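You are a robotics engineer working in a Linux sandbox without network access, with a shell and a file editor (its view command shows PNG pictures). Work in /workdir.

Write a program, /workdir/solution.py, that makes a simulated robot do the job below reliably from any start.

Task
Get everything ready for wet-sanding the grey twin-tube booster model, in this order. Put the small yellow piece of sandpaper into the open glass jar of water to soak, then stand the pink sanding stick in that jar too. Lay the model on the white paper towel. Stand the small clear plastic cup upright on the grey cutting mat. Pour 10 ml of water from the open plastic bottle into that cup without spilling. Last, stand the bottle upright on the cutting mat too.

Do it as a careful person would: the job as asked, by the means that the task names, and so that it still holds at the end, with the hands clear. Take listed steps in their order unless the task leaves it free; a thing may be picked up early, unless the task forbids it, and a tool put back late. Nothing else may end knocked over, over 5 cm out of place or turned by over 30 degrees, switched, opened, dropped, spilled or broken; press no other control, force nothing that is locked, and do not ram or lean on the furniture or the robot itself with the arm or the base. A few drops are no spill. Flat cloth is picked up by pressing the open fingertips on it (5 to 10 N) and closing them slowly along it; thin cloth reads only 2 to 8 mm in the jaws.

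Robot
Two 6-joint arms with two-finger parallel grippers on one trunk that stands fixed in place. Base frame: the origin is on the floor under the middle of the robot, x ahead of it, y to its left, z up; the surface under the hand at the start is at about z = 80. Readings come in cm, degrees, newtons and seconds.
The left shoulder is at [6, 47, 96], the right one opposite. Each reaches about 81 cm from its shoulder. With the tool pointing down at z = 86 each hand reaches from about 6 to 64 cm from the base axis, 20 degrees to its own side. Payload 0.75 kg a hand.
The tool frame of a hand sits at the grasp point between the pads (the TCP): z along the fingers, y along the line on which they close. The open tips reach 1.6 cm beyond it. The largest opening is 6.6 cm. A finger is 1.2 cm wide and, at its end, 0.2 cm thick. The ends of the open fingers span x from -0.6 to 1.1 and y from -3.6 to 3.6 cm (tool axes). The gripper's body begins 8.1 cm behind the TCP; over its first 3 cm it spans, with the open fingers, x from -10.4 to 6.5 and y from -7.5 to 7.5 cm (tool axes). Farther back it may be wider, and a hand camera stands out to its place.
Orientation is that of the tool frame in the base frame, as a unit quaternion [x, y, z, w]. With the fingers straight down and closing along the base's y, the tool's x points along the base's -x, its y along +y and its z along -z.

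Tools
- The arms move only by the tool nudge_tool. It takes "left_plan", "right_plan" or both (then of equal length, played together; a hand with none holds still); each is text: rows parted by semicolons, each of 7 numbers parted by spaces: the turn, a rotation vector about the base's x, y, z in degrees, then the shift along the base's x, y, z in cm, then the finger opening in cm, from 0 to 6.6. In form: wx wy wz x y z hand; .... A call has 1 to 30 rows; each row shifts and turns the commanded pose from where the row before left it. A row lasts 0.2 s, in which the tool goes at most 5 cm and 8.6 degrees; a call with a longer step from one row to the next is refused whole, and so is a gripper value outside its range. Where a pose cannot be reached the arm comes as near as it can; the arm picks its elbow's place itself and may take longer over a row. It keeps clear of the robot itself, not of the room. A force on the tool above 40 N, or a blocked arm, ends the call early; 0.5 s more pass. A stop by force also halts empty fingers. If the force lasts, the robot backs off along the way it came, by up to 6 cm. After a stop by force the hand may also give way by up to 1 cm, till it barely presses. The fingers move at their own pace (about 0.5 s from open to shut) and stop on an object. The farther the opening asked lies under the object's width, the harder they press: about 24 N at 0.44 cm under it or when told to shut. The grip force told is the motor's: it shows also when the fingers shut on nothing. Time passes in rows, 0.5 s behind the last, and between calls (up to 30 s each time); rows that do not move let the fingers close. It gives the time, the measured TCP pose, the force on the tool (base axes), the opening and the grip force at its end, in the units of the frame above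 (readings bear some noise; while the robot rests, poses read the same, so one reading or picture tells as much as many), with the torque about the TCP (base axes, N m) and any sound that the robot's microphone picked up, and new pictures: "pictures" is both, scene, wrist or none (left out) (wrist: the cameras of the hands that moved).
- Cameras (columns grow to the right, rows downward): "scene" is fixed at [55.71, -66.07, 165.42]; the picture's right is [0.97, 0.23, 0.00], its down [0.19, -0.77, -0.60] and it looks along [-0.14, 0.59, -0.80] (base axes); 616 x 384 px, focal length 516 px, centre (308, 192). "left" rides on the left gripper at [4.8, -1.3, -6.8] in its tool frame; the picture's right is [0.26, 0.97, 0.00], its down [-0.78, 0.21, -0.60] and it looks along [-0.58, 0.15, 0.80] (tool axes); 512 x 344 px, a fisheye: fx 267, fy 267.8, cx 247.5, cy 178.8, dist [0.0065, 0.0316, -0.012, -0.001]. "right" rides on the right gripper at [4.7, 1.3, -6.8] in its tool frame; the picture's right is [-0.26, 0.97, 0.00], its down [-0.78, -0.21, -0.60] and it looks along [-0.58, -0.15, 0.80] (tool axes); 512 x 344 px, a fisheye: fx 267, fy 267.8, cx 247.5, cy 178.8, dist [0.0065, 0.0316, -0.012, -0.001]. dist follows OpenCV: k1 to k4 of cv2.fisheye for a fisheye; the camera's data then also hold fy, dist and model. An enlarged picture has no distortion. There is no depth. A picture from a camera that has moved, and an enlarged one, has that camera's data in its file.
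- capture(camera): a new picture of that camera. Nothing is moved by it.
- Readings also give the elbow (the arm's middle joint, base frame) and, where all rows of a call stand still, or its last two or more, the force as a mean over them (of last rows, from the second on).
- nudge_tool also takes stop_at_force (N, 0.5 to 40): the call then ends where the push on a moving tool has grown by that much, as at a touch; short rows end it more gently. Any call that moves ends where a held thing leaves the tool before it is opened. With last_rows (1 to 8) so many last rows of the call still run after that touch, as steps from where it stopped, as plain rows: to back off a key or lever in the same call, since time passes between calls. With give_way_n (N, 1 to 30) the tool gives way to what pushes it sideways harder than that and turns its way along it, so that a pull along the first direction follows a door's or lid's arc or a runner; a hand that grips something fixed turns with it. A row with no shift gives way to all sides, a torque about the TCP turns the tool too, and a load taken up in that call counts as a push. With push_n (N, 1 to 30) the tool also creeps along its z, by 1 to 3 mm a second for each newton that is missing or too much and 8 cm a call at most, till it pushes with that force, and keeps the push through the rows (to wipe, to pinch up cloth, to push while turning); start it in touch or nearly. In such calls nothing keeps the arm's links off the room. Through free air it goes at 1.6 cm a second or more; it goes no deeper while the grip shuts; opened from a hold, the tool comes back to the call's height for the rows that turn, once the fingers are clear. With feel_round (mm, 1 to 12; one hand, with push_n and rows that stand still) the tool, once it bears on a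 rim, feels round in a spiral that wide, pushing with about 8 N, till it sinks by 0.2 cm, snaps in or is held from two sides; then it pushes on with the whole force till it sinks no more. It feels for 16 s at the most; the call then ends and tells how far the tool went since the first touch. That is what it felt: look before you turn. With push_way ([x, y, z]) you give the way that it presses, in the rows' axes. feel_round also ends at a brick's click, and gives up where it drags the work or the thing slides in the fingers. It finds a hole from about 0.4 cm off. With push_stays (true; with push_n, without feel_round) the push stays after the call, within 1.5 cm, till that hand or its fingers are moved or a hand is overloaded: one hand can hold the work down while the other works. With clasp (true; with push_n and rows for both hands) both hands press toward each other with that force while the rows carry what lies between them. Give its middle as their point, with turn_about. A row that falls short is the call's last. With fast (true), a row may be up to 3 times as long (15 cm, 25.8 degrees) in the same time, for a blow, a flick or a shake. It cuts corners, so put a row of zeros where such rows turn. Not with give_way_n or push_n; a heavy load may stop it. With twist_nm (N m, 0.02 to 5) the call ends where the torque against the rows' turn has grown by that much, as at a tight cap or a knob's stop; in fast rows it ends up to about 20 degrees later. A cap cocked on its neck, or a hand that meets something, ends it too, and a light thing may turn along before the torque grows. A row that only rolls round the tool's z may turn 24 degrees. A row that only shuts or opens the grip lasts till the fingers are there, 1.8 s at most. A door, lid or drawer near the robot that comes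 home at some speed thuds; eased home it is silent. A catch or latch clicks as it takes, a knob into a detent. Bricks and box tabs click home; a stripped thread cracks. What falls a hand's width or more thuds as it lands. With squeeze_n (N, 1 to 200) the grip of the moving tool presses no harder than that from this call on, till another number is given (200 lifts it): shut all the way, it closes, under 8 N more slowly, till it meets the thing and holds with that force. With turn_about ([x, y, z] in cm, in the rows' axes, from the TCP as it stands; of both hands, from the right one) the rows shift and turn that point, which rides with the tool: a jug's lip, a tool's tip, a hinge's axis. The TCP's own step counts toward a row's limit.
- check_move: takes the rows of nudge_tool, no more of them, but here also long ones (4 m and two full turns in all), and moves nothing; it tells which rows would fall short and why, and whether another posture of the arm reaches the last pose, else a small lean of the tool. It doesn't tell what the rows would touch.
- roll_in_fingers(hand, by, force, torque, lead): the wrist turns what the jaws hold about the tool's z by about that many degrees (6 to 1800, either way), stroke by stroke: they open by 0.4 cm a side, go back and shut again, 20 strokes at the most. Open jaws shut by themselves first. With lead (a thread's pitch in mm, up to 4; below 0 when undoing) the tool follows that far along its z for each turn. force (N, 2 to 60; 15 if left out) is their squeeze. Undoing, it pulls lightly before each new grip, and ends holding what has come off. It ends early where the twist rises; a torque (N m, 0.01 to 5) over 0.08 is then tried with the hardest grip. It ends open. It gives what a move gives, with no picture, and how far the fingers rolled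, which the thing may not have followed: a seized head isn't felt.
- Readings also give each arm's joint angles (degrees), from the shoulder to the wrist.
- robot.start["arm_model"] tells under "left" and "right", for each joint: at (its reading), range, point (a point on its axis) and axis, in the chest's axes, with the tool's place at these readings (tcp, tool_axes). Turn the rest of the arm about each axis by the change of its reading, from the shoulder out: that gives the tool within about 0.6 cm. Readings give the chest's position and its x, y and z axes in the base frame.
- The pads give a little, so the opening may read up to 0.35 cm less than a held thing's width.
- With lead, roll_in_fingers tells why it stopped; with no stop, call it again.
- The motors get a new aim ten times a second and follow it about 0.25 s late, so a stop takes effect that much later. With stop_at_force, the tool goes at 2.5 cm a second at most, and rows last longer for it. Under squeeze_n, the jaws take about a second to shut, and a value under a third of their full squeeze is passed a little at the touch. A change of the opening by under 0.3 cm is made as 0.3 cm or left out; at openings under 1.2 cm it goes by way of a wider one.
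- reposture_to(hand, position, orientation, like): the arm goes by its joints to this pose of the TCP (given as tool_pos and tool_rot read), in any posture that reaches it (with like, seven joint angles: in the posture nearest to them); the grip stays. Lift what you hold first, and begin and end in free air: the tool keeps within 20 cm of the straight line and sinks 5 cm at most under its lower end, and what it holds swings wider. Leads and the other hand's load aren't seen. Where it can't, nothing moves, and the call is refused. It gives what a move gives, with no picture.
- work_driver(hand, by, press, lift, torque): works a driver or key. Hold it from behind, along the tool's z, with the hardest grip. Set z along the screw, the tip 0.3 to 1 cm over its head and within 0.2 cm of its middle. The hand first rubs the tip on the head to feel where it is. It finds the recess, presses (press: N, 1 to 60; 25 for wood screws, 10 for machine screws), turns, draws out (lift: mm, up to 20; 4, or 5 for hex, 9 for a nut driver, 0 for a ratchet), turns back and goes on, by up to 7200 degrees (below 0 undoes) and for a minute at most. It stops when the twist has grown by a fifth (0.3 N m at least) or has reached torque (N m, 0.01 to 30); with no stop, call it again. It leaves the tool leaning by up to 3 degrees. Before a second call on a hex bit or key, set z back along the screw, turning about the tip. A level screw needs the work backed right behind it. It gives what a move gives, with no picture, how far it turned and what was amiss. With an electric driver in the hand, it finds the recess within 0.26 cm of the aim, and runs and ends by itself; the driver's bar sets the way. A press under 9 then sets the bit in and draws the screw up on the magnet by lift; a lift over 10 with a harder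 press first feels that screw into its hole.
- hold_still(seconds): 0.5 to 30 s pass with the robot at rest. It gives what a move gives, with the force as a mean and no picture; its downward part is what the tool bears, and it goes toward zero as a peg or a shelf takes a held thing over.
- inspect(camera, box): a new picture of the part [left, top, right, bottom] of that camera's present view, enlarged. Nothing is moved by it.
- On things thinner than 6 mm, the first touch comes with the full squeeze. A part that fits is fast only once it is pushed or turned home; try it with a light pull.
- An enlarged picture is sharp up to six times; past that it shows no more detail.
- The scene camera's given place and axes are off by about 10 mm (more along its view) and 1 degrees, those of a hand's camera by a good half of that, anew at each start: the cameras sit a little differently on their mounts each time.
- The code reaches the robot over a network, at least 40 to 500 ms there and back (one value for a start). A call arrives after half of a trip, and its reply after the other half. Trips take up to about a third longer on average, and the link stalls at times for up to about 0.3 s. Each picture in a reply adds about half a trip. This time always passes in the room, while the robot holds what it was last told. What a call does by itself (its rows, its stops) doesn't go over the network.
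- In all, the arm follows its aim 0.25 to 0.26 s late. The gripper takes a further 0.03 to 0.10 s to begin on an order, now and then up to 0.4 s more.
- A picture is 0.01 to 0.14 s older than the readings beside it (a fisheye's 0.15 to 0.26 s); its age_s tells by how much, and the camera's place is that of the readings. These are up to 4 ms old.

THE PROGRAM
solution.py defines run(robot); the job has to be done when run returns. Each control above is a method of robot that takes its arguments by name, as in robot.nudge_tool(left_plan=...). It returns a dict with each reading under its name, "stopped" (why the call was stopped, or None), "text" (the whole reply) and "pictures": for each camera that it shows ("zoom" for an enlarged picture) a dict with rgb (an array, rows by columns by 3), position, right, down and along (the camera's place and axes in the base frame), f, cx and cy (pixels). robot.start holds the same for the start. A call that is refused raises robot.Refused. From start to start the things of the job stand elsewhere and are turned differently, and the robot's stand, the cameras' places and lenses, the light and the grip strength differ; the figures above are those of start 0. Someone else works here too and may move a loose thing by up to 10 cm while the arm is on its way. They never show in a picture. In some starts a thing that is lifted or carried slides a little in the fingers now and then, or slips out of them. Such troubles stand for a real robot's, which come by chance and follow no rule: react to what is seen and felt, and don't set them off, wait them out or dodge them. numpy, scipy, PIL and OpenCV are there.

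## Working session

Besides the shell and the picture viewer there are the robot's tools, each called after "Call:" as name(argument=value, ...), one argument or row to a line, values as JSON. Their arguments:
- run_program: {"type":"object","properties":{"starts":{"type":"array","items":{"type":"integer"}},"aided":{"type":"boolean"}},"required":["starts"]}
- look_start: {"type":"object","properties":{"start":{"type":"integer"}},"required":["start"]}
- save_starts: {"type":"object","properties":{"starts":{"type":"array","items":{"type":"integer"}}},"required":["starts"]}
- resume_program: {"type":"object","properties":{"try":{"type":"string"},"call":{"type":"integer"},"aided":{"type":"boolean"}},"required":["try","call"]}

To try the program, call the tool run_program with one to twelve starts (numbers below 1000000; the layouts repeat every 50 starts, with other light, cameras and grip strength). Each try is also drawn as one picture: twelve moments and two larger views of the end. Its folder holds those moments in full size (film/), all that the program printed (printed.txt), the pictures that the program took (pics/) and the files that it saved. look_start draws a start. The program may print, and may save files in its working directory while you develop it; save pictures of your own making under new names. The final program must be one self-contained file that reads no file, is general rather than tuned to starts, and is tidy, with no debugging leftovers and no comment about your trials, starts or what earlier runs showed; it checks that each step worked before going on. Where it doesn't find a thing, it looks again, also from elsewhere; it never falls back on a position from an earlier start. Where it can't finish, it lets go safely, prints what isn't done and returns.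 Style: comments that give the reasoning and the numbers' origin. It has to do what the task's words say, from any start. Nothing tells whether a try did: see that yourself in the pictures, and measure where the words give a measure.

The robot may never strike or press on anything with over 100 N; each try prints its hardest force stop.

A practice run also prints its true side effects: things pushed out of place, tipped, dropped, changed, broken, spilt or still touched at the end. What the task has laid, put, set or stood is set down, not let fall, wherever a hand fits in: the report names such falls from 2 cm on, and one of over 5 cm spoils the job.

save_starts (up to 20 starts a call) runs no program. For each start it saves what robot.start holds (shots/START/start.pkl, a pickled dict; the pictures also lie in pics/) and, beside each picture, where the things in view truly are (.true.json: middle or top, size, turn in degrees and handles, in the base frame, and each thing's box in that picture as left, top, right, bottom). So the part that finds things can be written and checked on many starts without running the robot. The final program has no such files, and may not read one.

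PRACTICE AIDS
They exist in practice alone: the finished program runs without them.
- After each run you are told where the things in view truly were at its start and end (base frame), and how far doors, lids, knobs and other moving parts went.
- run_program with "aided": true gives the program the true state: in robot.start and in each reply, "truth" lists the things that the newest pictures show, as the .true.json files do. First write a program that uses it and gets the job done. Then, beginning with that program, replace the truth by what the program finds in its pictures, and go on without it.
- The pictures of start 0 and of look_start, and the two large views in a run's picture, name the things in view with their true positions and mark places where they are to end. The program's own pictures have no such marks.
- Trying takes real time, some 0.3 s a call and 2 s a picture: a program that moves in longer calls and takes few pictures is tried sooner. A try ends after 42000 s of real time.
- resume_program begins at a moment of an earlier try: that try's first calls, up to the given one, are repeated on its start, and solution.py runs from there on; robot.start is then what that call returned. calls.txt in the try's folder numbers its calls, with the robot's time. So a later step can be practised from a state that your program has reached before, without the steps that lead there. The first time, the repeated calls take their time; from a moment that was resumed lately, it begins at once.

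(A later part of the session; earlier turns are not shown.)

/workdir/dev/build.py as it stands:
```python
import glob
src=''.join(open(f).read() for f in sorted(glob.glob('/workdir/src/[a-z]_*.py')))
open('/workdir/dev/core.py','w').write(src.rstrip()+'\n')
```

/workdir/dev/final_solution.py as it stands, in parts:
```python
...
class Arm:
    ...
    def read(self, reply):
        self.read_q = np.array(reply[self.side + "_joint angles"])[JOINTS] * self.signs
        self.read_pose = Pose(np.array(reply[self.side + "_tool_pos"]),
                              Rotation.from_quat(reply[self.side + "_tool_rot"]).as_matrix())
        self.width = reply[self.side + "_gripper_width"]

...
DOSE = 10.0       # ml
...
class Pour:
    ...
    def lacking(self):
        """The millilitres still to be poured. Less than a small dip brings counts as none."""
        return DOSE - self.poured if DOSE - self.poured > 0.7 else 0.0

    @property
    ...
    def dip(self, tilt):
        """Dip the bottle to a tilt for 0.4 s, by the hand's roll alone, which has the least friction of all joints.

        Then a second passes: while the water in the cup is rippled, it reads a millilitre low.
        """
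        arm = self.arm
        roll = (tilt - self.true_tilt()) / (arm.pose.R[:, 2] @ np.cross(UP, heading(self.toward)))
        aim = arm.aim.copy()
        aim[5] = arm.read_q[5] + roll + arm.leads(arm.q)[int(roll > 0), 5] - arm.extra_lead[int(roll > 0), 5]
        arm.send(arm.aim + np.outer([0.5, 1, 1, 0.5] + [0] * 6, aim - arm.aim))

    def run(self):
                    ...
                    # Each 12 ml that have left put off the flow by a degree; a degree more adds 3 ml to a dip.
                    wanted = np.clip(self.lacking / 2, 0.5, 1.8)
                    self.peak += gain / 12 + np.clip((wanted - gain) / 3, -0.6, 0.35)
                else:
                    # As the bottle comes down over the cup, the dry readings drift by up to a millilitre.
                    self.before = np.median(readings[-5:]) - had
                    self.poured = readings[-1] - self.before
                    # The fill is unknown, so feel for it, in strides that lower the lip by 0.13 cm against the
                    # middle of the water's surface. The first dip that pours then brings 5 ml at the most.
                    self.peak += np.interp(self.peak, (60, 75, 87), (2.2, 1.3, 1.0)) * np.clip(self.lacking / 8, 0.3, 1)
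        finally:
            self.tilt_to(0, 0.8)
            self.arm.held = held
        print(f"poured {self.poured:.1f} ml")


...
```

```bash
cd /workdir/dev; export OMP_NUM_THREADS=1; cat ed.py; python3 - <<'E'
p='/workdir/src/i_pour.py'
s=open(p).read()
def rep(a,b):
    global s
    assert s.count(a)==1,a
    s=s.replace(a,b)
rep('''        """The millilitres still to be poured. Less than a small dip brings counts as none."""
        return DOSE - self.poured if DOSE - self.poured > 0.7 else 0.0
''','''        """The millilitres still to be poured. Under one counts as none: a dip brings 1 to 2, at times up to 4."""
        return DOSE - self.poured if DOSE - self.poured > 0.95 else 0.0
''')
rep("Then a second passes: while the water in the cup is rippled, it reads a millilitre low.","Then a second passes for the water in the cup to settle; while it is rippled, it reads a millilitre off.")
rep('''                    # middle of the water's surface. The first dip that pours then brings 5 ml at the most.
                    self.peak += np.interp(self.peak, (60, 75, 87), (2.2, 1.3, 1.0)) * np.clip(self.lacking / 8, 0.3, 1)
''','''                    # middle of the water's surface. The first dip that pours then brings about 5 ml at the most.
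                    # A gain too small to be sure of may be the first drops, so it is followed by half a stride.
                    stride = np.interp(self.peak, (60, 75, 87), (2.2, 1.3, 1.0))
                    self.peak += stride * np.clip(self.lacking / 8, 0.3, 0.5 if gain > 0.35 else 1)
''')
open(p,'w').write(s)
E
python3 build.py; python3 final.py; sed -n 1,560p final_solution.py
```

```text
def edit(p,*pairs):
    p='/workdir/src/'+p; s=open(p).read()
    for a,b in pairs:
        assert s.count(a)==1,(p,a,s.count(a))
        s=s.replace(a,b)
    open(p,'w').write(s)
def between(p,a,b,new):
    p='/workdir/src/'+p; s=open(p).read(); i=s.index(a); j=s.index(b,i) if b else len(s)
    open(p,'w').write(s[:i]+new+s[j:])
2156 lines; long: []
"""Get the bench ready for wet-sanding the booster model.

Units are cm, degrees and seconds, in the robot's base frame.
"""
import itertools
from dataclasses import dataclass, replace
from functools import partial

import cv2
import numpy as np
from scipy.ndimage import map_coordinates
from scipy.optimize import least_squares
from scipy.spatial import cKDTree
from scipy.spatial.transform import Rotation

TRIES = 4  # how often anything is tried before it is given up


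class Trouble(Exception):
    """A step did not work out; the message says what was seen or felt."""


class Blocked(Trouble):
    """There is no room or reach to go on as planned."""


# ---------------------------------------------------------------- geometry

X, Y, UP = np.eye(3)
DOWNWARD = np.diag([-1.0, 1.0, -1.0])  # tool axes with the fingers straight down
TABLE = 80.0                           # given height of the bench
MAT_TOP = TABLE + 0.2


def turn(vector):
    """Rotation matrix (or stack of them) from a rotation vector in degrees."""
    return Rotation.from_rotvec(np.asarray(vector, float), degrees=True).as_matrix()


def turn_vector(matrix):
    return Rotation.from_matrix(matrix).as_rotvec(degrees=True)


def spin(axis, angle):
    """Rotation about coordinate axis 0, 1 or 2; the angle may be an array."""
    a = np.radians(angle)
    i, j = (axis + 1) % 3, (axis + 2) % 3
    matrix = np.zeros(np.shape(a) + (3, 3))
    matrix[..., axis, axis] = 1
    matrix[..., i, i] = matrix[..., j, j] = np.cos(a)
    matrix[..., j, i] = np.sin(a)
    matrix[..., i, j] = -np.sin(a)
    return matrix


def heading(angle):
    """Level unit vector with that azimuth."""
    return spin(2, angle)[..., 0]


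def azimuth(vector):
    return np.degrees(np.arctan2(vector[..., 1], vector[..., 0]))


def wrap(angle, period=360):
    return (angle + period / 2) % period - period / 2


def norm(vector):
    return np.linalg.norm(vector, axis=-1)


def unit(vector):
    return vector / (norm(vector)[..., None] + 1e-12)


def at_height(point, z):
    return np.array([point[0], point[1], z], float)


def leaning(toward, lean, roll=0.0):
    """Tool axes with the fingers leaning from the vertical toward an azimuth."""
    return spin(2, toward) @ spin(1, -np.asarray(lean, float)) @ DOWNWARD @ spin(2, roll)


def circle(radius, z, count=48):
    return heading(np.arange(count) * 360 / count) * radius + UP * z


def combinations(*choices):
    """One array per choice, together running through all their combinations."""
    return np.array(list(itertools.product(*choices)), float).T


@dataclass
class Pose:
    """A frame, or a stack of frames: origin p and axes R (as columns)."""
    p: np.ndarray
    R: np.ndarray

    def __matmul__(self, other):
        return Pose(self.p + (self.R @ other.p[..., None])[..., 0], self.R @ other.R)

    def __getitem__(self, index):
        return Pose(self.p[index], self.R[index])

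    def inverse(self):
        back = np.swapaxes(self.R, -1, -2)
        return Pose(-(back @ self.p[..., None])[..., 0], back)

    def place(self, points):
        """Points given in this frame, in the base frame."""
        return points @ np.swapaxes(self.R, -1, -2) + self.p[..., None, :]

    def shifted(self, shift):
        return Pose(self.p + shift, self.R)

    def backed(self, distance):
        """Drawn back along the fingers."""
        return Pose(self.p - self.R[..., 2] * distance, self.R)

    def toward(self, goal, step=1.0, angle_step=3.0):
        """Poses along the straight line to the goal, both ends included."""
        angle = turn_vector(goal.R @ self.R.T)
        count = int(max(norm(goal.p - self.p) / step, norm(angle) / angle_step)) + 2
        share = np.linspace(0, 1, count)[:, None]
        return Pose(self.p + share * (goal.p - self.p), turn(share * angle) @ self.R)


def small_pose(six):
    """Pose from a rotation vector and a shift."""
    return Pose(np.array(six[3:6], float), turn(six[:3]))


def flat_pose(x, y, z, yaw=0.0):
    x, y, z, yaw = np.broadcast_arrays(x, y, z, yaw)
    return Pose(np.stack([x, y, z], -1).astype(float), spin(2, yaw))


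# ---------------------------------------------------------------- pictures

@dataclass
class View:
    """A picture with its lens and the camera's pose (x right, y down, z along)."""
    rgb: np.ndarray
    pose: Pose
    focal: np.ndarray
    centre: np.ndarray
    fisheye: np.ndarray = None

    @classmethod
    def of(cls, picture):
        axes = np.stack([picture[k] for k in ("right", "down", "along")], 1)
        pose = Pose(np.array(picture["position"], float), Rotation.from_matrix(axes).as_matrix())
        focal = np.array([picture["f"], picture.get("fy", picture["f"])])
        return cls(picture["rgb"].astype(np.float32), pose, focal,
                   np.array([picture["cx"], picture["cy"]]),
                   picture["dist"] if picture.get("model") == "fisheye" else None)

    @property
    def grey(self):
        return cv2.cvtColor(self.rgb, cv2.COLOR_RGB2GRAY)

    def pixel(self, points):
        return self.project((points - self.pose.p) @ self.pose.R)

    def project(self, local):
        across, depth = local[..., :2], local[..., 2:]
        if self.fisheye is None:
            return across / np.maximum(depth, 1e-3) * self.focal + self.centre
        radius = norm(across)[..., None] + 1e-9
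        angle = np.minimum(np.arctan2(radius, depth), 1.6)
        bent = angle * np.polyval([*self.fisheye[::-1], 1], angle ** 2)
        return across / radius * bent * self.focal + self.centre

    def inside(self, pixels, border=3):
        size = np.array(self.rgb.shape[1::-1])
        return ((pixels >= border) & (pixels < size - 1 - border)).all(-1)

    def sample(self, image, points):
        """The image at a 2-d array of 3-d points; 0 outside the picture."""
        pixels = np.clip(self.pixel(points), -9, 9999).astype(np.float32)
        return cv2.remap(image, pixels[..., 0], pixels[..., 1], cv2.INTER_LINEAR)

    def silhouette(self, points):
        """The pixels that a convex body with these points covers."""
        mask = np.zeros(self.rgb.shape[:2], np.uint8)
        if ((points - self.pose.p) @ self.pose.R[:, 2] > 1).all():
            cv2.fillConvexPoly(mask, cv2.convexHull(self.pixel(points).round().astype(np.int32)), 1)
        return mask > 0

    def without(self, things):
        """The picture with these things blanked out."""
        rgb = self.rgb.copy()
        for thing in things:
            rgb[self.silhouette(thing.points)] = np.nan
        return replace(self, rgb=rgb)


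def plane_grid(half_x, half_y, cell):
    """Points of a level grid round the origin, indexed [x, y]."""
    xs, ys = (np.arange(-round(h / cell), round(h / cell) + 1) * cell for h in (half_x, half_y))
    return np.stack(np.meshgrid(xs, ys, [0.0], indexing="ij"), -1)[:, :, 0]


def blur(image, sigma):
    return cv2.GaussianBlur(image, (0, 0), sigma)


def peak(values):
    """Fractional index and height of each row's largest inner value."""
    j = values[:, 1:-1].argmax(1) + 1
    before, top, after = (values[np.arange(len(j)), j + k] for k in (-1, 0, 1))
    return j + np.clip((before - after) / np.minimum(2 * (before - 2 * top + after), -1e-6), -0.5, 0.5), top


def crossings(view, points, normals, tangents):
    """For points on outlines: pixel, direction across the outline there, pixels per cm that way."""
    pixels = view.pixel(points)
    along = unit(view.pixel(points + 0.02 * tangents) - pixels)
    across = along[:, ::-1] * [1, -1]
    scale = ((view.pixel(points + 0.02 * normals) - pixels) * across).sum(1) / 0.02
    return pixels, across * np.where(scale < 0, -1, 1)[:, None], np.abs(scale)


def profiles(image, pixels, across, offsets, width=1.5):
    """The image across each outline point at these pixel offsets, averaged a little along it."""
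    spots = pixels[:, None] + offsets[..., None] * across[:, None]
    along = (across[:, ::-1] * [1, -1])[:, None]
    return sum(map_coordinates(image, np.moveaxis(spots + k * along, -1, 0)[::-1], order=1, mode="nearest")
               for k in (-width, 0, width)) / 3


# ---------------------------------------------------------------- the mat as a ruler

INCH = 2.54
MAT_HALF = np.array([16.55, 24.2])  # the "18 x 12" mat with its margins, measured
FINGER_GREY = 45                    # the robot is darker than this, the mat is lighter


def mat_marks():
    """Points on the mat's print, their normals (toward the lighter side) and which are thin lines.

    The print is an inch grid with concentric squares of 2, 4, 6 and 8 inches in the middle.
    """
    marks = []
    for normal in (X, -X, Y, -Y):
        along = np.cross(UP, normal)
        for half, sign in ((1, 1), (2, -1), (3, 1), (4, -1)):
            marks += [((normal * half + along * t) * INCH, normal * sign, 0)
                      for t in np.arange(0.25 - half, half, 0.5)]
        reach, length = abs(normal[:2] @ MAT_HALF), abs(along[:2] @ MAT_HALF) - 1.6
        marks += [(normal * reach + along * t, normal, 0) for t in np.arange(-length, length, 1.5)]
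    for normal, along, lines, length in ((X, Y, 5, 8), (Y, X, 8, 5)):
        marks += [((normal * i + along * t) * INCH, normal, 1) for i in range(-lines, lines + 1)
                  for t in np.arange(0.25 - length, length, 0.5) if max(abs(i), abs(t)) > 4.1]
    points, normals, thin = map(np.array, zip(*marks))
    return points, normals, thin.astype(bool)


MAT_POINTS, MAT_NORMALS, MAT_THIN = mat_marks()


def mat_is_light(points):
    """Where the squares' print, or the bench round the mat, is light."""
    ring = np.abs(points[..., :2]).max(-1) / INCH
    return ((ring < 4) & (ring % 2 > 1)) | (np.abs(points[..., :2]) > MAT_HALF).any(-1)


def match_mat(view, guess, reach, yaws):
    """The mat's rough pose in this view, by matching its light and dark areas."""
    cell = 0.5
    pattern = mat_is_light(plane_grid(18, 26, cell)).astype(np.float32)
    pattern -= blur(pattern, 6)
    grid, grey, found = plane_grid(18 + reach, 26 + reach, cell), view.grey, []
    for yaw in yaws:
        frame = guess @ flat_pose(0, 0, 0, yaw)
        top = view.sample(grey, grid @ frame.R.T + frame.p)
        seen = (top > FINGER_GREY + 10).astype(np.float32)
        top = (top - blur(top * seen, 6) / (blur(seen, 6) + 1e-3)) * seen
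        score = cv2.matchTemplate(top, pattern, cv2.TM_CCORR)
        i, j = np.unravel_index(score.argmax(), score.shape)
        found.append((score.max(), frame @ flat_pose(i * cell - reach, j * cell - reach, 0)))
    return max(found, key=lambda item: item[0])[1]


@dataclass
class MatSight:
    """Marks of the mat found in one picture."""
    view: View          # posed in the mat's frame
    points: np.ndarray
    pixels: np.ndarray
    across: np.ndarray
    share: float        # of the marks with an edge nearby, how many fit

    def misfit(self, camera):
        """Pixel distances from the marks, were the camera at this pose in the mat's frame."""
        return ((replace(self.view, pose=camera).pixel(self.points) - self.pixels) * self.across).sum(1)

    @property
    def good(self):
        """Whether it may be right. A wrong fit, as one that is off by a square, can reach a share of 0.8 too."""
        return len(self.points) > 130 and self.share > 0.7


def sight_mat(view, mat, reaches=(1.5, 1.2, 1.0, 0.6, 0.4, 0.25, 0.2)):
    """Fit the camera's pose to the print, searching less and less far (cm) round each mark."""
    view, grey = replace(view, pose=mat.inverse() @ view.pose), view.grey
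    for reach in reaches:
        pixels, across, scale = crossings(view, MAT_POINTS, MAT_NORMALS, np.cross(MAT_NORMALS, UP))
        # The grid lines repeat each inch, so they only count once the search is shorter than half that.
        used = view.inside(pixels) & (~MAT_THIN | ((reach < 1.1) & (scale > 3)))
        span = np.maximum(reach * scale[used], 2.5)[:, None]
        offsets = np.linspace(-1, 1, 41) * span
        far_in, near_in, on, near_out, far_out = (
            profiles(grey, pixels[used], across[used], offsets + k) for k in (-2.2, -1.2, 0, 1.2, 2.2))
        line = (2 * on - far_in - far_out) * (np.abs(far_in - far_out) < 25)
        step = (near_out - near_in) * (np.minimum(near_in, far_in) > FINGER_GREY - 10)
        index, height = peak(np.where(MAT_THIN[used, None], line, step))
        found = pixels[used] + across[used] * (index[:, None] / 20 - 1) * span
        clear = height > 12
        sight = MatSight(view, MAT_POINTS[used][clear], found[clear], across[used][clear], 0.0)
        if clear.sum() < 30:
            return sight
        fit = least_squares(lambda x: sight.misfit(view.pose @ small_pose(x)), np.zeros(6), loss="cauchy",
                            f_scale=max(0.4, 0.15 * np.median(span)), max_nfev=15)
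        view = replace(view, pose=view.pose @ small_pose(fit.x))
    fits = np.abs(fit.fun) < 0.7
    return MatSight(view, sight.points[fits], sight.pixels[fits], sight.across[fits], fits.mean())


def seek_mat(view, mat):
    """As sight_mat, for a camera whose pose may be off by several centimetres and degrees."""
    level, sights = unit(np.cross(mat.p - view.pose.p, UP)), []
    for nod in (0, -3, 3, -6, 6):
        nodded = replace(view, pose=Pose(view.pose.p, turn(nod * level) @ view.pose.R))
        sights.append(sight_mat(nodded, match_mat(nodded, mat, 10, range(-9, 10, 3))))
        if sights[-1].good and sights[-1].share > 0.85:
            break
    return max(sights, key=lambda sight: len(sight.points) * sight.share)


def find_mat(views):
    """The mat's pose, from whichever picture shows it best."""
    found = []
    for view in views:
        # Searched: any turn, within 30 cm of the middle of the arms' reach ahead.
        rough = match_mat(view, flat_pose(55, 0, MAT_TOP), 30, np.arange(-90, 90, 5))
        sight = sight_mat(view, rough)
        if sight.good:
            found.append((len(sight.points), rough))
    if not found:
        raise Trouble("the cutting mat is not to be seen")
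    return max(found, key=lambda item: item[0])[1]


# ---------------------------------------------------------------- one arm

JOINTS = [0, 1, 3, 4, 5, 6]  # the third of the seven read joints is fixed
WIDE_OPEN = 6.6
TIP = 1.6  # the fingertips' reach beyond the TCP
# A finger's cross-sections, measured on pictures of the hand: tool z, the inner and the outer face
# from the pad's plane, least and greatest x.
FINGER = np.array([[-6, 0.5, 2.8, -3.2, 3.0], [-4, 0.5, 2.5, -2.2, 2.4], [-2, 0.1, 1.7, -1.4, 1.7],
                   [0, 0.0, 0.9, -0.5, 1.2], [TIP, 0.0, 0.2, 0.0, 0.8]])
# The boxes behind the fingers, likewise: the rail, the block on its side, the camera, the wrist.
HAND_BOXES = [[(-3.3, 3), (-7.5, 7.5), (-10.8, -7)], [(-11.2, -4), (-2.4, 2.4), (-13.7, -9.5)],
              [(4, 6.5), (-2.6, 2.6), (-9.3, -7)], [(-2.6, 2.6), (-2.6, 2.6), (-22, -11)]]
FOREARM_RADIUS = 3.5
UPPER_ARM_RADIUS = 5.0  # with the margin that the robot keeps to itself


def box_points(ranges, spacing=2.0):
    return combinations(*(np.linspace(a, b, int((b - a) / spacing) + 2) for a, b in ranges)).T


def finger_points(opening):
    heights = np.linspace(-6, TIP, 9)
    sections = np.array([np.interp(heights, FINGER[:, 0], column) for column in FINGER.T]).T
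    return np.array([(x, side * (opening / 2 + y), z) for z, inner, outer, low, high in sections
                     for side in (-1, 1) for y in (inner, outer) for x in (low, (low + high) / 2, high)])


HAND_POINTS = np.vstack([box_points(box) for box in HAND_BOXES])


class Arm:
    """Kinematics, calibration and motion of one arm.

    Joint angles here are the true ones (reading plus calibrated offset), with the left arm's mirrored
    signs undone: waist, shoulder, elbow, forearm roll, wrist bend, tool roll.
    """

    def __init__(self, robot, side):
        self.robot, self.side = robot, side
        model = robot.start["arm_model"][side]
        self.outward = 1 if side == "left" else -1
        self.signs = np.array([-self.outward, 1, 1, -self.outward, 1, -self.outward])
        shoulder, elbow, wrist = np.array(model["point"])[[1, 3, 5]]
        self.shoulder = shoulder + np.round(robot.start["chest position"], 1)
        self.lengths = norm(np.diff([shoulder, elbow, wrist, model["tcp"]], axis=0))
        self.crook = np.degrees(np.arccos(unit(elbow - shoulder)[2])) - model["at"][1]
        self.limits = np.array(model["range"])[JOINTS]
        self.offsets = np.zeros(6)  # true joint angles less their readings
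        self.mount = np.zeros(6)    # the hand camera's true pose in its given one
        self.extra_lead = np.zeros((2, 6))  # learnt on the way, see leads()
        self.opening = WIDE_OPEN
        self.held = None            # the thing in the fingers, posed in the tool frame
        self.read(robot.start)
        self.aim = self.q - self.offsets
        self.lens = View.of(robot.start["pictures"][side])
        self.camera = self.read_pose.inverse() @ self.lens.pose  # in the tool frame
        self.unhidden = np.ones(self.lens.rgb.shape[:2], np.uint8)  # the pixels that open fingers leave free
        fingers = finger_points(WIDE_OPEN)
        for finger in (fingers[fingers[:, 1] < 0], fingers[fingers[:, 1] > 0]):
            pixels = self.lens.pixel(self.read_pose.place(finger)).round().astype(np.int32)
            cv2.fillConvexPoly(self.unhidden, cv2.convexHull(pixels), 0)

    # -- kinematics

    def links(self, q):
        """Elbow, wrist and tool pose for joint angles (or a stack of them)."""
        waist = spin(2, q[..., 0])
        upper, fore = waist @ spin(1, q[..., 1] + self.crook), waist @ spin(1, q[..., 1] + q[..., 2])
        axes = fore @ spin(2, q[..., 3]) @ spin(1, q[..., 4]) @ spin(2, q[..., 5])
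        elbow = self.shoulder + self.lengths[0] * upper[..., 2]
        wrist = elbow + self.lengths[1] * fore[..., 2]
        return elbow, wrist, Pose(wrist + self.lengths[2] * axes[..., 2], axes)

    def tool(self, q):
        return self.links(q)[2]

    def solve(self, pose):
        """Joint angles for a tool pose (or a stack), elbow up and wrist bend positive; NaN out of reach."""
        upper, fore, hand = self.lengths
        wrist = pose.p - hand * pose.R[..., 2] - self.shoulder
        cosine = (norm(wrist) ** 2 - upper ** 2 - fore ** 2) / (2 * upper * fore)
        bend = np.arccos(np.where(np.abs(cosine) <= 1, cosine, np.nan))
        rise = (np.arctan2(norm(wrist[..., :2]), wrist[..., 2])
                - np.arctan2(fore * np.sin(bend), upper + fore * np.cos(bend)))
        waist, pitch, shoulder = azimuth(wrist), np.degrees(rise + bend), np.degrees(rise) - self.crook
        rest = np.swapaxes(spin(2, waist) @ spin(1, pitch), -1, -2) @ pose.R
        return np.stack([waist, shoulder, pitch - shoulder, azimuth(rest[..., 2]),
                         np.degrees(np.arccos(np.clip(rest[..., 2, 2], -1, 1))),
                         np.degrees(np.arctan2(rest[..., 2, 1], -rest[..., 2, 0]))], -1)

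    def slack(self, q):
        """Degrees to the nearest joint limit."""
        read = q - self.offsets
        return np.minimum(read - self.limits[:, 0], self.limits[:, 1] - read).min(-1)

    def can_follow(self, path):
        """Whether a path is in reach, without jumps, and inside the limits (or no nearer them than its start)."""
        slack = self.slack(path)
        return slack.min() > min(0.5, slack[0] - 0.5) and np.abs(np.diff(path, axis=0)).max() < 20

    def ease(self, q):
        """Degrees to the nearest joint limit, stretched elbow or straight wrist; below 0 is no use.

        Near the last two, small tool moves need big joint moves and friction reads as a large force.
        A limit does no harm till it is met, so the way to it counts half, less 5 degrees for leads and trims.
        """
        room = self.slack(q) - 5
        return np.nan_to_num(np.min([room, room / 2, q[..., 2] - self.crook - 26, q[..., 4] - 11], 0), nan=-99)

    def body(self, q):
        """Points on the hand behind the fingers and on the forearm's underside and flanks."""
        elbow, wrist, tool = self.links(q)
        spine = elbow[..., None, :] + np.linspace(0.2, 1, 9)[:, None] * (wrist - elbow)[..., None, :]
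        aside = unit(np.cross(wrist - elbow, UP))[..., None, :]
        return np.concatenate([tool.place(HAND_POINTS)]
                              + [spine + FOREARM_RADIUS * way for way in (aside, -aside, -UP)], -2)

    def own_gap(self, q, points):
        """Least distance of points (a set for each posture) from the upper arm."""
        axis, points = unit(self.links(q)[0] - self.shoulder)[..., None, :], points - self.shoulder
        along = np.clip((points * axis).sum(-1, keepdims=True), 0, self.lengths[0])
        return norm(points - along * axis).min(-1) - UPPER_ARM_RADIUS

    def outline(self, q):
        """Points on hand, fingers, forearm and load, for one posture or a stack."""
        tool = self.tool(q)
        parts = [self.body(q), tool.place(finger_points(WIDE_OPEN))]
        return np.concatenate(parts + ([tool.place(self.held.points)] if self.held else []), -2)

    def sees(self, poses, points):
        """For each tool pose, the share of the points that its camera would show."""
        pixels = self.lens.project((poses @ self.camera).inverse().place(points))
        return cv2.remap(self.unhidden, pixels.astype(np.float32), None, cv2.INTER_NEAREST).mean(1)

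    # -- readings

    def read(self, reply):
        self.read_q = np.array(reply[self.side + "_joint angles"])[JOINTS] * self.signs
        self.read_pose = Pose(np.array(reply[self.side + "_tool_pos"]),
                              Rotation.from_quat(reply[self.side + "_tool_rot"]).as_matrix())
        self.width = reply[self.side + "_gripper_width"]

    def correction(self, read_q, offsets):
        """The rigid move from where the hand is read to where it truly is."""
        return self.tool(read_q + offsets) @ self.tool(read_q).inverse()

    @property
    def pose(self):
        return self.correction(self.read_q, self.offsets) @ self.read_pose

    @property
    def hold(self):
        """The tool's pose in the frame of the thing that it holds."""
        return self.held.pose.inverse()

    @property
    def load(self):
        """The held thing, posed in the base frame."""
        return self.held.at(self.pose @ self.held.pose)

    @property
    def q(self):
        """True joint angles. They are read to 0.1 degrees only; the finer tool position trims them."""
        trim = np.linalg.lstsq(self.jacobian(self.read_q)[:3], self.read_pose.p - self.tool(self.read_q).p,
                               rcond=None)[0]
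        return self.read_q + self.offsets + trim

    def jacobian(self, q):
        """Tool shift (cm) and turn (degrees) for one degree of each joint."""
        here, there = self.tool(q), self.tool(q + 0.01 * np.eye(6))
        return np.hstack([there.p - here.p, turn_vector(there.R @ here.R.T)]).T / 0.01

    def true_view(self, view, read_q=None):
        """A picture of the hand camera, posed as the calibration says."""
        correction = self.correction(self.read_q if read_q is None else read_q, self.offsets)
        return replace(view, pose=correction @ view.pose @ small_pose(self.mount))

    # -- motion

    def send(self, aims, **options):
        """Play these joint aims, one a row, as the tool steps that nudge_tool takes."""
        poses = self.tool(np.vstack([self.aim, aims]))
        rows = []
        for k in range(len(aims)):
            step = np.r_[turn_vector(poses.R[k + 1] @ poses.R[k].T), poses.p[k + 1] - poses.p[k]]
            parts = int(max(norm(step[:3]) / 8.4, norm(step[3:]) / 4.9)) + 1  # a row's limits
            rows += [" ".join(f"{v:.4f}" for v in (*step / parts, self.opening))] * parts
        calls = -(-len(rows) // 30)
        for chunk in np.array_split(rows, calls):
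            reply = self.robot.nudge_tool(**{self.side + "_plan": "; ".join(chunk)}, **options)
            self.read(reply)
            if reply["stopped"]:
                self.aim = self.q - self.offsets
                raise Trouble(f"the {self.side} arm was stopped: {reply['stopped']}")
        self.aim = aims[-1]
        return reply

    def leads(self, q):
        """How far the aim must lead each joint to move it down (first row) or up its scale.

        Measured over many moves. Friction grows with the load, so lifting the shoulder takes a lead in
        proportion to the hand's reach, while in lowering it friction and weight cancel.
        """
        _, wrist, tool = self.links(q)
```

```bash
cd /workdir/dev; sed -n 560,1080p final_solution.py
```

```text
        _, wrist, tool = self.links(q)
        reach = norm(((wrist + tool.p) / 2 - self.shoulder)[:2])
        return self.extra_lead + [[-0.2, -0.053 * reach, -1.05, -0.25, -0.3, -0.25],
                                  [0.2, 0.0, 0.25, 0.25, 0.25, 0.25]]

    def follow(self, path, pace=1.0, free=True, **options):
        """Move along a path of joint angles, leading each joint by its dead band.

        At pace 1 a row goes 3 cm or 6 degrees. In free air the miss at the end corrects the leads, but by
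        no more than friction varies: a hand that was held up would wind them up without end.
        """
        start, each = self.q, np.arange(6)
        path = np.vstack([start, path[1:]])
        shifts = norm(np.diff(self.tool(path).p, axis=0))
        clock = np.r_[0, np.cumsum(np.maximum(shifts / 3, np.abs(np.diff(path, axis=0)).max(1) / 6) + 1e-6)]
        # Set off and arrive gently, so that water does not slop and nothing overshoots.
        share = np.linspace(0, 1, int(1.4 * clock[-1] / pace) + 2)
        share -= 0.1 * np.sin(2 * np.pi * share)
        wanted = np.stack([np.interp(share * clock[-1], clock, joint) for joint in path.T], 1)
        lead, stuck, aims = self.aim - (start - self.offsets), start, []
        moved, rising = np.zeros(6, bool), np.zeros(6, int)
        for q in wanted[1:]:
            moves = np.abs(q - stuck) > 0.05
            moved, rising = moved | moves, np.where(moves, q > stuck, rising)
            stuck = np.where(moves, q, stuck)
            aims.append(q - self.offsets + np.where(moved, self.leads(q)[rising, each], lead))
        reply = self.send(np.array(aims), **options)
        if free:
            self.check_arrival(wanted[-1])
            self.extra_lead[rising, each] += 0.5 * np.clip(wanted[-1] - self.q, -1.0, 1.0) * moved
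            self.extra_lead = np.clip(self.extra_lead, -0.7, 0.7)
        return reply

    def check_arrival(self, q):
        """Friction leaves the tool up to a centimetre off. Much more means that the robot has not gone all the way,
        and as the rows are steps, all further moves would be out by as much.
        """
        wanted, reached = self.tool(q), self.tool(self.q)
        miss = norm(wanted.p - reached.p)
        if miss > 2.5 or norm(turn_vector(wanted.R @ reached.R.T)) > 7:
            self.take_stock()
            raise Blocked(f"the {self.side} arm ended {miss:.1f} cm from where it was sent")

    def line(self, goal, pace=1.0, **options):
        """Move the tool straight to a pose."""
        path = self.solve(self.pose.toward(goal))
        if not self.can_follow(path):
            raise Blocked(f"the {self.side} arm cannot go straight on from here")
        return self.follow(path, pace, **options)

    def settle(self, goal, within=0.1, tries=6):
        """Trim the tool onto a pose that it is already near; the miss that remains is returned."""
        for _ in range(tries):
            if norm(goal.p - self.pose.p) < within and norm(turn_vector(goal.R @ self.pose.R.T)) < 12 * within:
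                break
            self.line(goal)
        return norm(goal.p - self.pose.p)

    def grip(self, opening, rows=3, **options):
        self.opening = opening
        self.send(np.tile(self.aim, (rows, 1)), **options)
        return self.width

    def reposture(self, q):
        """Go to a posture by the joints. That also makes the commanded pose known exactly."""
        aim = q - self.offsets
        goal = self.tool(aim)
        like = np.zeros(7)
        like[JOINTS] = aim * self.signs
        try:
            self.read(self.robot.reposture_to(hand=self.side, position=goal.p.tolist(), like=like.tolist(),
                                              orientation=Rotation.from_matrix(goal.R).as_quat().tolist()))
        except self.robot.Refused as refusal:
            raise Trouble(f"the {self.side} arm cannot change its posture: {refusal}") from refusal
        self.aim = aim

    def take_stock(self):
        """Make the commanded pose known again, after the robot may have changed it by itself."""
        try:
            self.reposture(self.q)
        except Trouble:
            self.aim = self.q - self.offsets  # it is then near the measured one

    def rest(self, **options):
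        """Let the arm come to rest, as a picture lags the readings."""
        return self.send(self.aim[None], **options)

    def picture(self):
        return View.of(self.rest(pictures="wrist")["pictures"][self.side])


# ---------------------------------------------------------------- outlines in pictures

# Mixes of log red, green and blue. Their change across an edge depends neither on the light's colour nor
# on its strength.
LIGHT = np.array([1, 1, 1]) / 3
TINT = np.array([-1, 0.5, 0.5])  # water is blue-green, most of all at its edge
YELLOW = np.array([1, 0, -1])
PINK = np.array([1, -2, 1])


def channel(view, colour, sigma):
    return blur(np.log(view.rgb + 8) @ colour.astype(np.float32), max(sigma, 0.6))


def soften(change):
    return change / np.sqrt(1 + change * change)


def without_blue(view):
    """The picture with all that is deep blue blanked out, as the bottle's ring and cap would pass for water."""
    blue = channel(view, -YELLOW, 0)
    return replace(view, rgb=np.where((blue > np.nanmedian(blue) + 0.6)[..., None], np.nan, view.rgb))


@dataclass
class Edge:
    """Points on an outline, their outward normals, and the colour change that counts as clear there.

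    A "step" has more of the colour inside than outside, a "faint" one just that much more, a "line" of some
    width more than on both sides, and "any" is a step of either sign. Two weights are for the light bench and
    for the dark mat behind it. With a thickness, the face toward the camera is meant. An edge of a round thing
    is given as it looks from the thing's x.
    """
    points: np.ndarray
    normals: np.ndarray
    colour: np.ndarray
    style: str = "step"
    weight: tuple = 1.0
    width: float = 0.0
    thickness: float = 0.0
    round: bool = False

    def agreement(self, view, poses, gap):
        """From -1 to 1 for each pose: how well the picture shows this edge, sampled that far (cm) to either side."""
        local = view.pose.inverse() @ poses
        if self.round:
            local = local @ flat_pose(0, 0, 0, azimuth(local.inverse().p))
        sight = local[len(poses.p) // 2].inverse().p - self.points
        points = self.points + np.outer(np.sign(sight[:, 2]), UP) * self.thickness / 2
        across, along = self.normals, np.cross(self.normals, UP)
        if self.style in ("line", "any"):  # these look the same from the side as from above
            across = unit(np.cross(along, sight))
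        across, along = (gap + self.width / 2) * across, 2 * gap * along
        more = {"line": [0 * across], "any": [along - across, along + across]}
        stencil = [-across, across] + more.get(self.style, [])
        image = channel(view, self.colour, 0.6 * gap * view.focal[0] / np.median(norm(local.place(points[:1]))))
        answers = []
        for some in np.array_split(np.arange(len(poses.p)), 1 + len(poses.p) // 4000):
            pixels = np.clip(view.project(local[some].place(np.vstack(points + np.array(stencil)))), -9, 9999)
            values = cv2.remap(image, pixels.astype(np.float32), None, cv2.INTER_LINEAR, borderValue=np.nan)
            answers.append(np.nan_to_num(self.answer(*np.split(values, len(stencil), 1))).mean(1))
        return np.concatenate(answers)

    def answer(self, inner, outer, *more):
        step = inner - outer
        if self.style == "faint":
            return step * np.exp((1 - step * step) / 2)
        if self.style == "line":
            return (soften(more[0] - inner) + soften(more[0] - outer)) / 2
        if self.style == "any":  # a true edge changes across and not along; texture does both
            return soften(np.abs(step + more[0] - more[1]) / 2 - np.abs(inner + outer - more[0] - more[1]) / 2)
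        return soften(step)


def ring_edge(radius, z, *args, angles=range(0, 360, 12), **options):
    outward = heading(np.array(angles))
    return Edge(radius * outward + np.multiply.outer(z, UP), outward, *args, round=True, **options)


def side_edges(x, y, z, count, *args, **options):
    """The two edges at y and -y, each reaching from -x to x."""
    along, side = combinations(np.linspace(-x, x, count), (-1, 1))
    return Edge(np.c_[along, side * y, np.full(len(side), z)], np.outer(side, Y), *args, **options)


def end_edges(*args, **options):
    edge = side_edges(*args, **options)
    return replace(edge, points=edge.points[:, [1, 0, 2]], normals=edge.normals[:, [1, 0, 2]])


def box_outline(length, width, z, *args, **options):
    return [side_edges(0.45 * length, width / 2, z, 10, *args, **options),
            end_edges(0.3 * width, length / 2, z, 4, *args, weight=0.6, **options)]


def water_outline(radius, z, **options):
    return [ring_edge(radius, z, TINT / 0.03, **options), ring_edge(radius, z, -LIGHT / 0.08, weight=0.6, **options)]


def evidence(views, outline, poses, gap):
    """How well the views show the outline at each pose. One view gives about 0 by chance and 1 at best.

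    They add up as squares, so one clear view counts for more than several vague ones. Of the views from one
    place only the best counts.
    """
    scores, middles = {}, poses.place(outline[0].points.mean(0)[None])[:, 0]
    weights = np.array([np.broadcast_to(edge.weight, 2) for edge in outline])
    for view in views:
        best = scores.setdefault(tuple(view.pose.p.round(1)), np.zeros(len(middles)))
        shown = view.inside(view.pixel(middles), -40)
        if shown.any():
            parts = [edge.agreement(view, poses[shown], gap) for edge in outline]
            best[shown] = np.maximum(best[shown], ((weights / weights.sum(0)).T @ parts).max(0))
    return np.sqrt(sum((score ** 2 for score in scores.values()), np.zeros(len(middles))))


def fit_outline(views, outline, place, tried, steps, gaps, peaks=1):
    """The numbers for which place(*numbers) fits the outline best, and the evidence there.

    From the best few of the tried numbers it climbs on ever finer grids. The steps are the changes of each
    number that move the outline by about a centimetre.
    """
    tried, steps, found = np.atleast_2d(np.array(tried, float)), np.array(steps, float), []
    pattern = combinations(*[(-2, -1, 0, 1, 2) if step else (0,) for step in steps]).T
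    worth = evidence(views, outline, place(*tried.T), gaps[0])
    for _ in range(peaks):
        best = tried[worth.argmax()]
        worth[(np.abs(tried - best) <= 2 * steps).all(1)] = -1
        for gap in gaps:
            for _ in range(3):
                near = best + pattern * steps * 0.6 * gap
                scores = evidence(views, outline, place(*near.T), gap)
                k = (scores - 1e-4 * norm(pattern)).argmax()
                best = near[k]
                if np.abs(pattern[k]).max() < 2:
                    break
        found.append((best, scores[k]))
    return max(found, key=lambda item: item[1])


# ---------------------------------------------------------------- the things

@dataclass
class Thing:
    """A box, or a round thing with that profile (heights, radii). Its frame is at the middle of its foot."""
    name: str
    size: tuple
    profile: tuple = None
    outline: list = None
    sure: float = 0.45  # the evidence for its outline from which on it counts as seen
    pose: Pose = None

    def at(self, pose):
        return replace(self, pose=pose)

    @property
    def height(self):
        return self.size[2]

    @property
    def middle(self):
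        return self.pose.p + self.pose.R[:, 2] * self.height / 2

    def sight(self, view):
        """The direction in which a camera sees its outline."""
        return unit(self.pose.place(self.outline[0].points).mean(0) - view.pose.p)

    @property
    def turning(self):
        """The turn that moves its outline by about a centimetre; 0 if it is round."""
        return 0 if self.profile else np.degrees(2.4 / self.size[0])

    def distance(self, points):
        half = np.array(self.size) / 2
        local = np.abs((points - self.middle) @ self.pose.R)
        beyond = (np.stack([norm(local[..., :2]), local[..., 2]], -1) - half[1:]) if self.profile else local - half
        return norm(np.maximum(beyond, 0)) + np.minimum(beyond.max(-1), 0)

    @property
    def points(self):
        """Points all over it, in the frame that its pose is given in."""
        length, width, height = self.size
        if self.profile:
            heights = np.linspace(0, height, int(height / 2) + 2)
            local = np.vstack([np.zeros(3)] + [circle(np.interp(z, *self.profile), z, 10) for z in heights])
        else:
            local = box_points([(-length / 2, length / 2), (-width / 2, width / 2), (0, height)])
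        return self.pose.place(local)

    def strayed(self, other):
        """How far its farthest point lies from where the other sighting has it."""
        return norm(self.points - other.points).max()


# All sizes were measured on the things themselves. The colour changes that count as clear are about a third
# of those that they show against the bench.
JAR_FLOOR = 0.45    # thickness
JAR_WATER = 3.9
TUBE_RADIUS = 1.5
TUBE_OFFSET = 2.22  # from the model's middle line to either tube's axis
TUBE_HEIGHT = 1.6   # of the axes; one end rests on its wider skirt
RING = np.array([0, 0, 15.2])  # middle of the blue ring that the cap left on the bottle's neck
LIP = np.array([1.3, 0, 16.3])  # where water leaves a bottle that is tilted toward its x
LABEL_TOP = 9.8
CUP_INSIDE = ((0, 3.8), (1.44, 2.15))  # heights and inner radii


def cup_outline(level):
    """Of the water in the cup the far edge shows best. The wall shows as a dark line, inside the rim at the sides
    and under it in front. Against the mat the rim itself is a light line.
    """
    front = np.arange(-120, 121, 10)
    return water_outline(np.interp(level, *CUP_INSIDE), level, angles=range(80, 281, 10)) + [
        ring_edge(2.12, np.interp(np.abs(front), (25, 80), (3.15, 3.77)), -LIGHT / 0.12, "line", (1.6, 0.5), 0.2,
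                  angles=front),
        ring_edge(2.32, 3.8, LIGHT / 0.12, "line", (0, 2.2), 0.12)]


PAPER = Thing("sandpaper", (4.8, 3.3, 0.5), None, box_outline(4.8, 3.3, 0.15, YELLOW / 0.35), 0.55)
FOLDED_PAPER = Thing(PAPER.name, (4.8, 2.4, 1.0), None, box_outline(4.8, 1.9, 0.4, YELLOW / 0.35), 0.4)
STICK = Thing("sanding stick", (14.0, 1.9, 0.8), None, box_outline(14.0, 1.75, 0.4, PINK / 0.1, thickness=0.8), 0.5)
# The towel is always a tenth lighter than the bench and a hundredth greener; most other edges are far stronger.
TOWEL = Thing("paper towel", (28.0, 15.5, 0.3), None, box_outline(28.0, 15.5, 0.1, LIGHT / 0.09, "faint")
              + box_outline(28.0, 15.5, 0.1, -PINK / 0.02, "faint"), 0.45)
# Seen somewhat from the side, as it always is, a tube looks a little wider than it is. The gap is in shadow.
# On the towel the tubes hardly differ in lightness from their own shadow, but they are bluer.
MODEL = Thing("model", (22.2, 7.5, 3.3), None, [
    side_edges(9.5, TUBE_OFFSET + 1.04 * TUBE_RADIUS, TUBE_HEIGHT, 10, LIGHT / 0.12, "any", (0.4, 1)),
    side_edges(9.5, TUBE_OFFSET + 1.04 * TUBE_RADIUS, TUBE_HEIGHT, 10, -YELLOW / 0.02, weight=(1, 0.3)),
    side_edges(9.5, TUBE_OFFSET - 1.04 * TUBE_RADIUS, TUBE_HEIGHT, 10, -LIGHT / 0.25, weight=(0.7, 1.5)),
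    side_edges(9.5, TUBE_OFFSET - 1.04 * TUBE_RADIUS, TUBE_HEIGHT, 10, YELLOW / 0.02, weight=(0.7, 0.3)),
    end_edges(TUBE_OFFSET, 11.1, TUBE_HEIGHT + 1.4, 2, LIGHT / 0.2, "any", (0.3, 0.6)),
    end_edges(TUBE_OFFSET, 11.1, TUBE_HEIGHT + 1.4, 2, -YELLOW / 0.02, weight=(0.4, 0.1))], 0.48)
JAR = Thing("jar", (6.0, 6.0, 7.4), ((0, 6.1, 6.6, 7.4), (3.0, 3.0, 2.75, 2.75)),
            water_outline(2.8, JAR_WATER) + [ring_edge(2.62, 7.35, TINT / 0.015, "line", 0.6, 0.3)], 0.5)
CUP = Thing("cup", (4.6, 4.6, 3.8), ((0, 3.8), (1.6, 2.3)), cup_outline(1.27), 0.45)  # it has some water in it already
BOTTLE = Thing("bottle", (6.2, 6.2, 16.3), ((0, 10.5, 14.5, 16.3), (3.1, 3.1, 1.4, 1.4)),
               [ring_edge(1.5, RING[2], -YELLOW / 0.25, "line", width=0.4)], 0.5)
ARM_BASE = Thing("arm base", (20.0, 20.0, 20.0), ((0, 20), (10, 10)))
STAND = Thing("robot's stand", (60.0, 120.0, 3.4), pose=flat_pose(-10.7, 0, TABLE))  # it is higher than the bench


def paper_in_water(view, jar):
    """The points in the jar at which a picture from above shows sandpaper, and whether it has sunk.

    Dry it is about 1.0 yellower than the bench, under the blue-green water only 0.45. Its gritty side is 0.9
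    darker than the bench, the water 0.3.
    """
    grid = jar.pose.p + 1.5 * UP + plane_grid(2.6, 2.6, 0.2)
    yellow, light = channel(view, YELLOW, 1.5), channel(view, LIGHT, 1.5)
    yellow = view.sample(yellow - np.median(yellow), grid)
    dark = view.sample(np.percentile(light, 80) - light, grid) * (view.sample(view.grey, grid) > FINGER_GREY)
    paper = ((yellow > 0.27) | (dark > 0.75)) & (jar.distance(grid) < -0.4)
    return grid[paper], (paper & (yellow > 0.68)).sum() < 0.3 * paper.sum()


def cup_content(view, cup):
    """The cup's level and its millilitres, from the far half of the water's edge, and how clear that is (0 to 1).

    What is blanked out of the picture is passed over, as long as a third of that edge is left.
    """
    levels = np.arange(0.6, 3.5, 0.02)
    outward = heading(azimuth(cup.pose.p - view.pose.p) + np.arange(-70, 71, 4))
    edge = cup.pose.p + np.interp(levels, *CUP_INSIDE)[:, None, None] * outward + levels[:, None, None] * UP
    tint = channel(without_blue(view), TINT / 0.03, 0.05 * view.focal[0] / norm(cup.middle - view.pose.p))
    steps = view.sample(tint, edge - 0.09 * outward) - view.sample(tint, edge + 0.09 * outward)
    shown = np.isfinite(steps) & view.inside(view.pixel(edge), 12)
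    score = np.where(shown, soften(steps), 0).sum(1) / np.maximum(shown.sum(1), len(outward) / 3)
    # The score's top is flat and grainy, so its middle is taken.
    weight = np.maximum(score - 0.7 * score.max(), 1e-9) * (np.abs(levels - levels[score.argmax()]) < 0.35)
    level = weight @ levels / weight.sum()
    bottom, top = np.interp([0, level], *CUP_INSIDE)
    return level, np.pi * level * (bottom ** 2 + bottom * top + top ** 2) / 3, score.max()


# ---------------------------------------------------------------- robot and bench together

# Looks at the mat that between them tell all joint offsets apart (picked for the least variance):
# waist turn from the mat's direction, reach, the fingers' azimuth from the arm's, their lean, roll.
CALIBRATION_LOOKS = [(-12, 48, 40, 20, 100), (12, 58, 40, 40, 100), (12, 58, 0, 40, 60),
                     (12, 38, -40, 40, -100), (0, 58, -40, 40, -150), (-12, 58, 40, 40, -20)]
BENCH, SCENE = "bench", "scene"
CLUTTER = 1.4       # the small tools that lie about are no higher than this
IMPOSSIBLE = -8     # worths below this mark what cannot be done
HIGH = TABLE + 25  # at this tool height the whole hand clears the 16 cm bottle, even uncalibrated


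def best_option(comfort, cost):
    """Index and worth of the best option."""
    worth = np.where(comfort > 0, comfort - cost, IMPOSSIBLE - 1)
    return worth.argmax(), worth.max()


def clearance(bodies, obstacle):
    """For each body in a stack (all as points), its distance from the obstacle; infinite beyond 6 cm."""
    return cKDTree(obstacle.reshape(-1, 3)).query(bodies, distance_upper_bound=6)[0].min(1)


@dataclass(eq=False)
class Look:
    """A calibration picture, with the joint readings that go with it."""
    arm: Arm
    read_q: np.ndarray
    view: View
    sight: MatSight


class Bench:
    def __init__(self, robot):
        self.robot = robot
        self.left, self.right = self.arms = Arm(robot, "left"), Arm(robot, "right")
        self.scene = View.of(robot.start["pictures"]["scene"])
        self.things = {}  # by name, where each was last seen or set down
        self.mat = find_mat([View.of(picture) for picture in robot.start["pictures"].values()])

    def other(self, arm):
        return self.right if arm is self.left else self.left

    def parked(self, arm):
        """A posture high up at the arm's own side, out of everything's way."""
        return arm.solve(Pose(np.array([18, 33 * arm.outward, HIGH + 11]), leaning(-56 * arm.outward, 30)))

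    # -- calibration

    def calibrate(self):
        """Find the joint offsets, the cameras' true poses and the mat's, from pictures of the mat."""
        for arm in self.arms:
            arm.reposture(arm.solve(self.raised(arm, arm.pose, HIGH + 3)))
            arm.follow([arm.q, self.parked(arm)], pace=1.3)
        looks, wanting = [], self.arms
        for aside in (0, 5, -5):
            for arm in wanting:
                looks += self.look_at_mat(arm, aside)
            agreeing = self.fit_agreeing(looks)
            for look in set(looks) - set(agreeing):  # the first fit helps to make out the mat in these
                look.sight = seek_mat(look.arm.true_view(look.view, look.read_q), self.mat)
            agreeing = self.fit_agreeing(looks)
            wanting = [arm for arm in self.arms if sum(look.arm is arm for look in agreeing) < 4]
            if not wanting:
                self.fit_scene_camera()
                return
        raise Trouble("the pictures of the mat were not good enough to calibrate the arms")

    def look_at_mat(self, arm, aside):
        """Take the arm's calibration pictures, all with the waist turned that much farther."""
        inward, to_mat, looks = -arm.outward, azimuth(self.mat.p - arm.shoulder) + aside, []
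        for waist, reach, bend, lean, roll in CALIBRATION_LOOKS:
            toward = to_mat + inward * waist
            pose = Pose(at_height(arm.shoulder, HIGH) + reach * heading(toward),
                        leaning(toward + inward * bend, lean, inward * roll))
            arm.follow([arm.q, arm.solve(pose)], pace=1.3)
            view = arm.picture()
            looks.append(Look(arm, arm.read_q, view, seek_mat(view, self.mat)))
        arm.follow([arm.q, self.parked(arm)], pace=1.3)
        return looks

    def fit_agreeing(self, looks):
        """Fit arms and mat to those of the looks that agree with each other, and return these.

        Right ones fit together to within half a pixel; a wrong one stands out by two or more.
        """
        looks = [look for look in looks if look.sight.good]
        while looks:
            errors = self.fit_arms(looks)
            if max(errors) < 1:
                break
            del looks[np.argmax(errors)]
        return looks

    def fit_arms(self, looks):
        """Set offsets, mounts and mat to what fits the looks best. Each one's misfit is returned, in pixels."""
        start = np.r_[self.mat.p[:2], MAT_TOP, azimuth(self.mat.R[:, 0])]
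        # Spreads as given: a few degrees a joint, half a degree and half a cm at a camera's mount.
        spread = np.r_[[2.5] * 6, [0.55] * 6, [2.5] * 6, [0.55] * 6, 5, 5, 0.1, 5]

        def misfits(x):
            from_base = flat_pose(*start + x[24:]).inverse()
            for look in looks:
                own = x[:12] if look.arm is self.left else x[12:24]
                yield look.sight.misfit(from_base @ look.arm.correction(look.read_q, own[:6]) @ look.view.pose
                                        @ small_pose(own[6:]))

        best = least_squares(lambda x: np.concatenate([2 * x / spread, *misfits(x)]), np.zeros(28)).x
        self.left.offsets, self.left.mount, self.right.offsets, self.right.mount = best[:24].reshape(4, 6)
        self.mat = flat_pose(*start + best[24:])
        return [np.sqrt(np.mean(pixels ** 2)) for pixels in misfits(best)]

    def fit_scene_camera(self):
        """Its given pose is 1 cm and 1 degree off. If it does not see the mat well, it is done without."""
        picture = self.robot.capture(camera="scene")["pictures"]["scene"]
        rough = seek_mat(View.of(picture), self.mat)
        if not rough.good:
            self.scene = None
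            return
        self.scene = replace(self.scene, pose=self.mat @ rough.view.pose)
        sights = [sight_mat(half, self.mat, (0.3, 0.15)) for side in (-1, 1)
                  for half in self.close_ups(self.mat.p + side * 11 * self.mat.R[:, 1], 15, [SCENE])]
        fit = least_squares(lambda x: np.concatenate([s.misfit(rough.view.pose @ small_pose(x))
                                                      for s in sights + [rough]]), np.zeros(6))
        self.scene = replace(self.scene, pose=self.mat @ rough.view.pose @ small_pose(fit.x))

    # -- pictures

    def close_ups(self, point, radius, cameras):
        """Enlarged pictures of a ball round a point, from those of these cameras that have it in view."""
        views = []
        for camera in cameras:
            whole = self.scene if camera is SCENE else replace(camera.lens, pose=camera.pose @ camera.camera)
            if whole is None or not whole.inside(whole.pixel(point), -15):
                continue
            sight = unit(point - whole.pose.p)
            across = unit(np.cross(whole.pose.R.T[:2], sight))
            pixels, size = whole.pixel(point + radius * np.vstack([across, -across])), whole.rgb.shape[1::-1]
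            low, high = np.clip(pixels.min(0), 0, size), np.clip(pixels.max(0), 0, size)
            if (high - low).min() >= 16:
                reply = self.robot.inspect(camera="scene" if camera is SCENE else camera.side,
                                           box=[int(v) for v in (*low, *high)])
                view = View.of(reply["pictures"]["zoom"])
                views.append(replace(view, pose=whole.pose) if camera is SCENE else camera.true_view(view))
        return views

    def viewpoint(self, arm, points, slant, preference=None, sweep=()):
        """A posture from which the arm's camera sees these points from above, aimed at the first; or None.

        The line of sight is to lie about that far from the vertical. preference(bearing) gives the cost of each
        azimuth of the camera from there. Arm and line of sight keep clear of the other arm, also in the postures
        of its sweep.
        """
        way, lean, roll, ahead, distance = combinations(range(0, 360, 15), range(0, 81, 10), range(0, 360, 20),
                                                        (18, 32, 46), (22, 27, 33))
```

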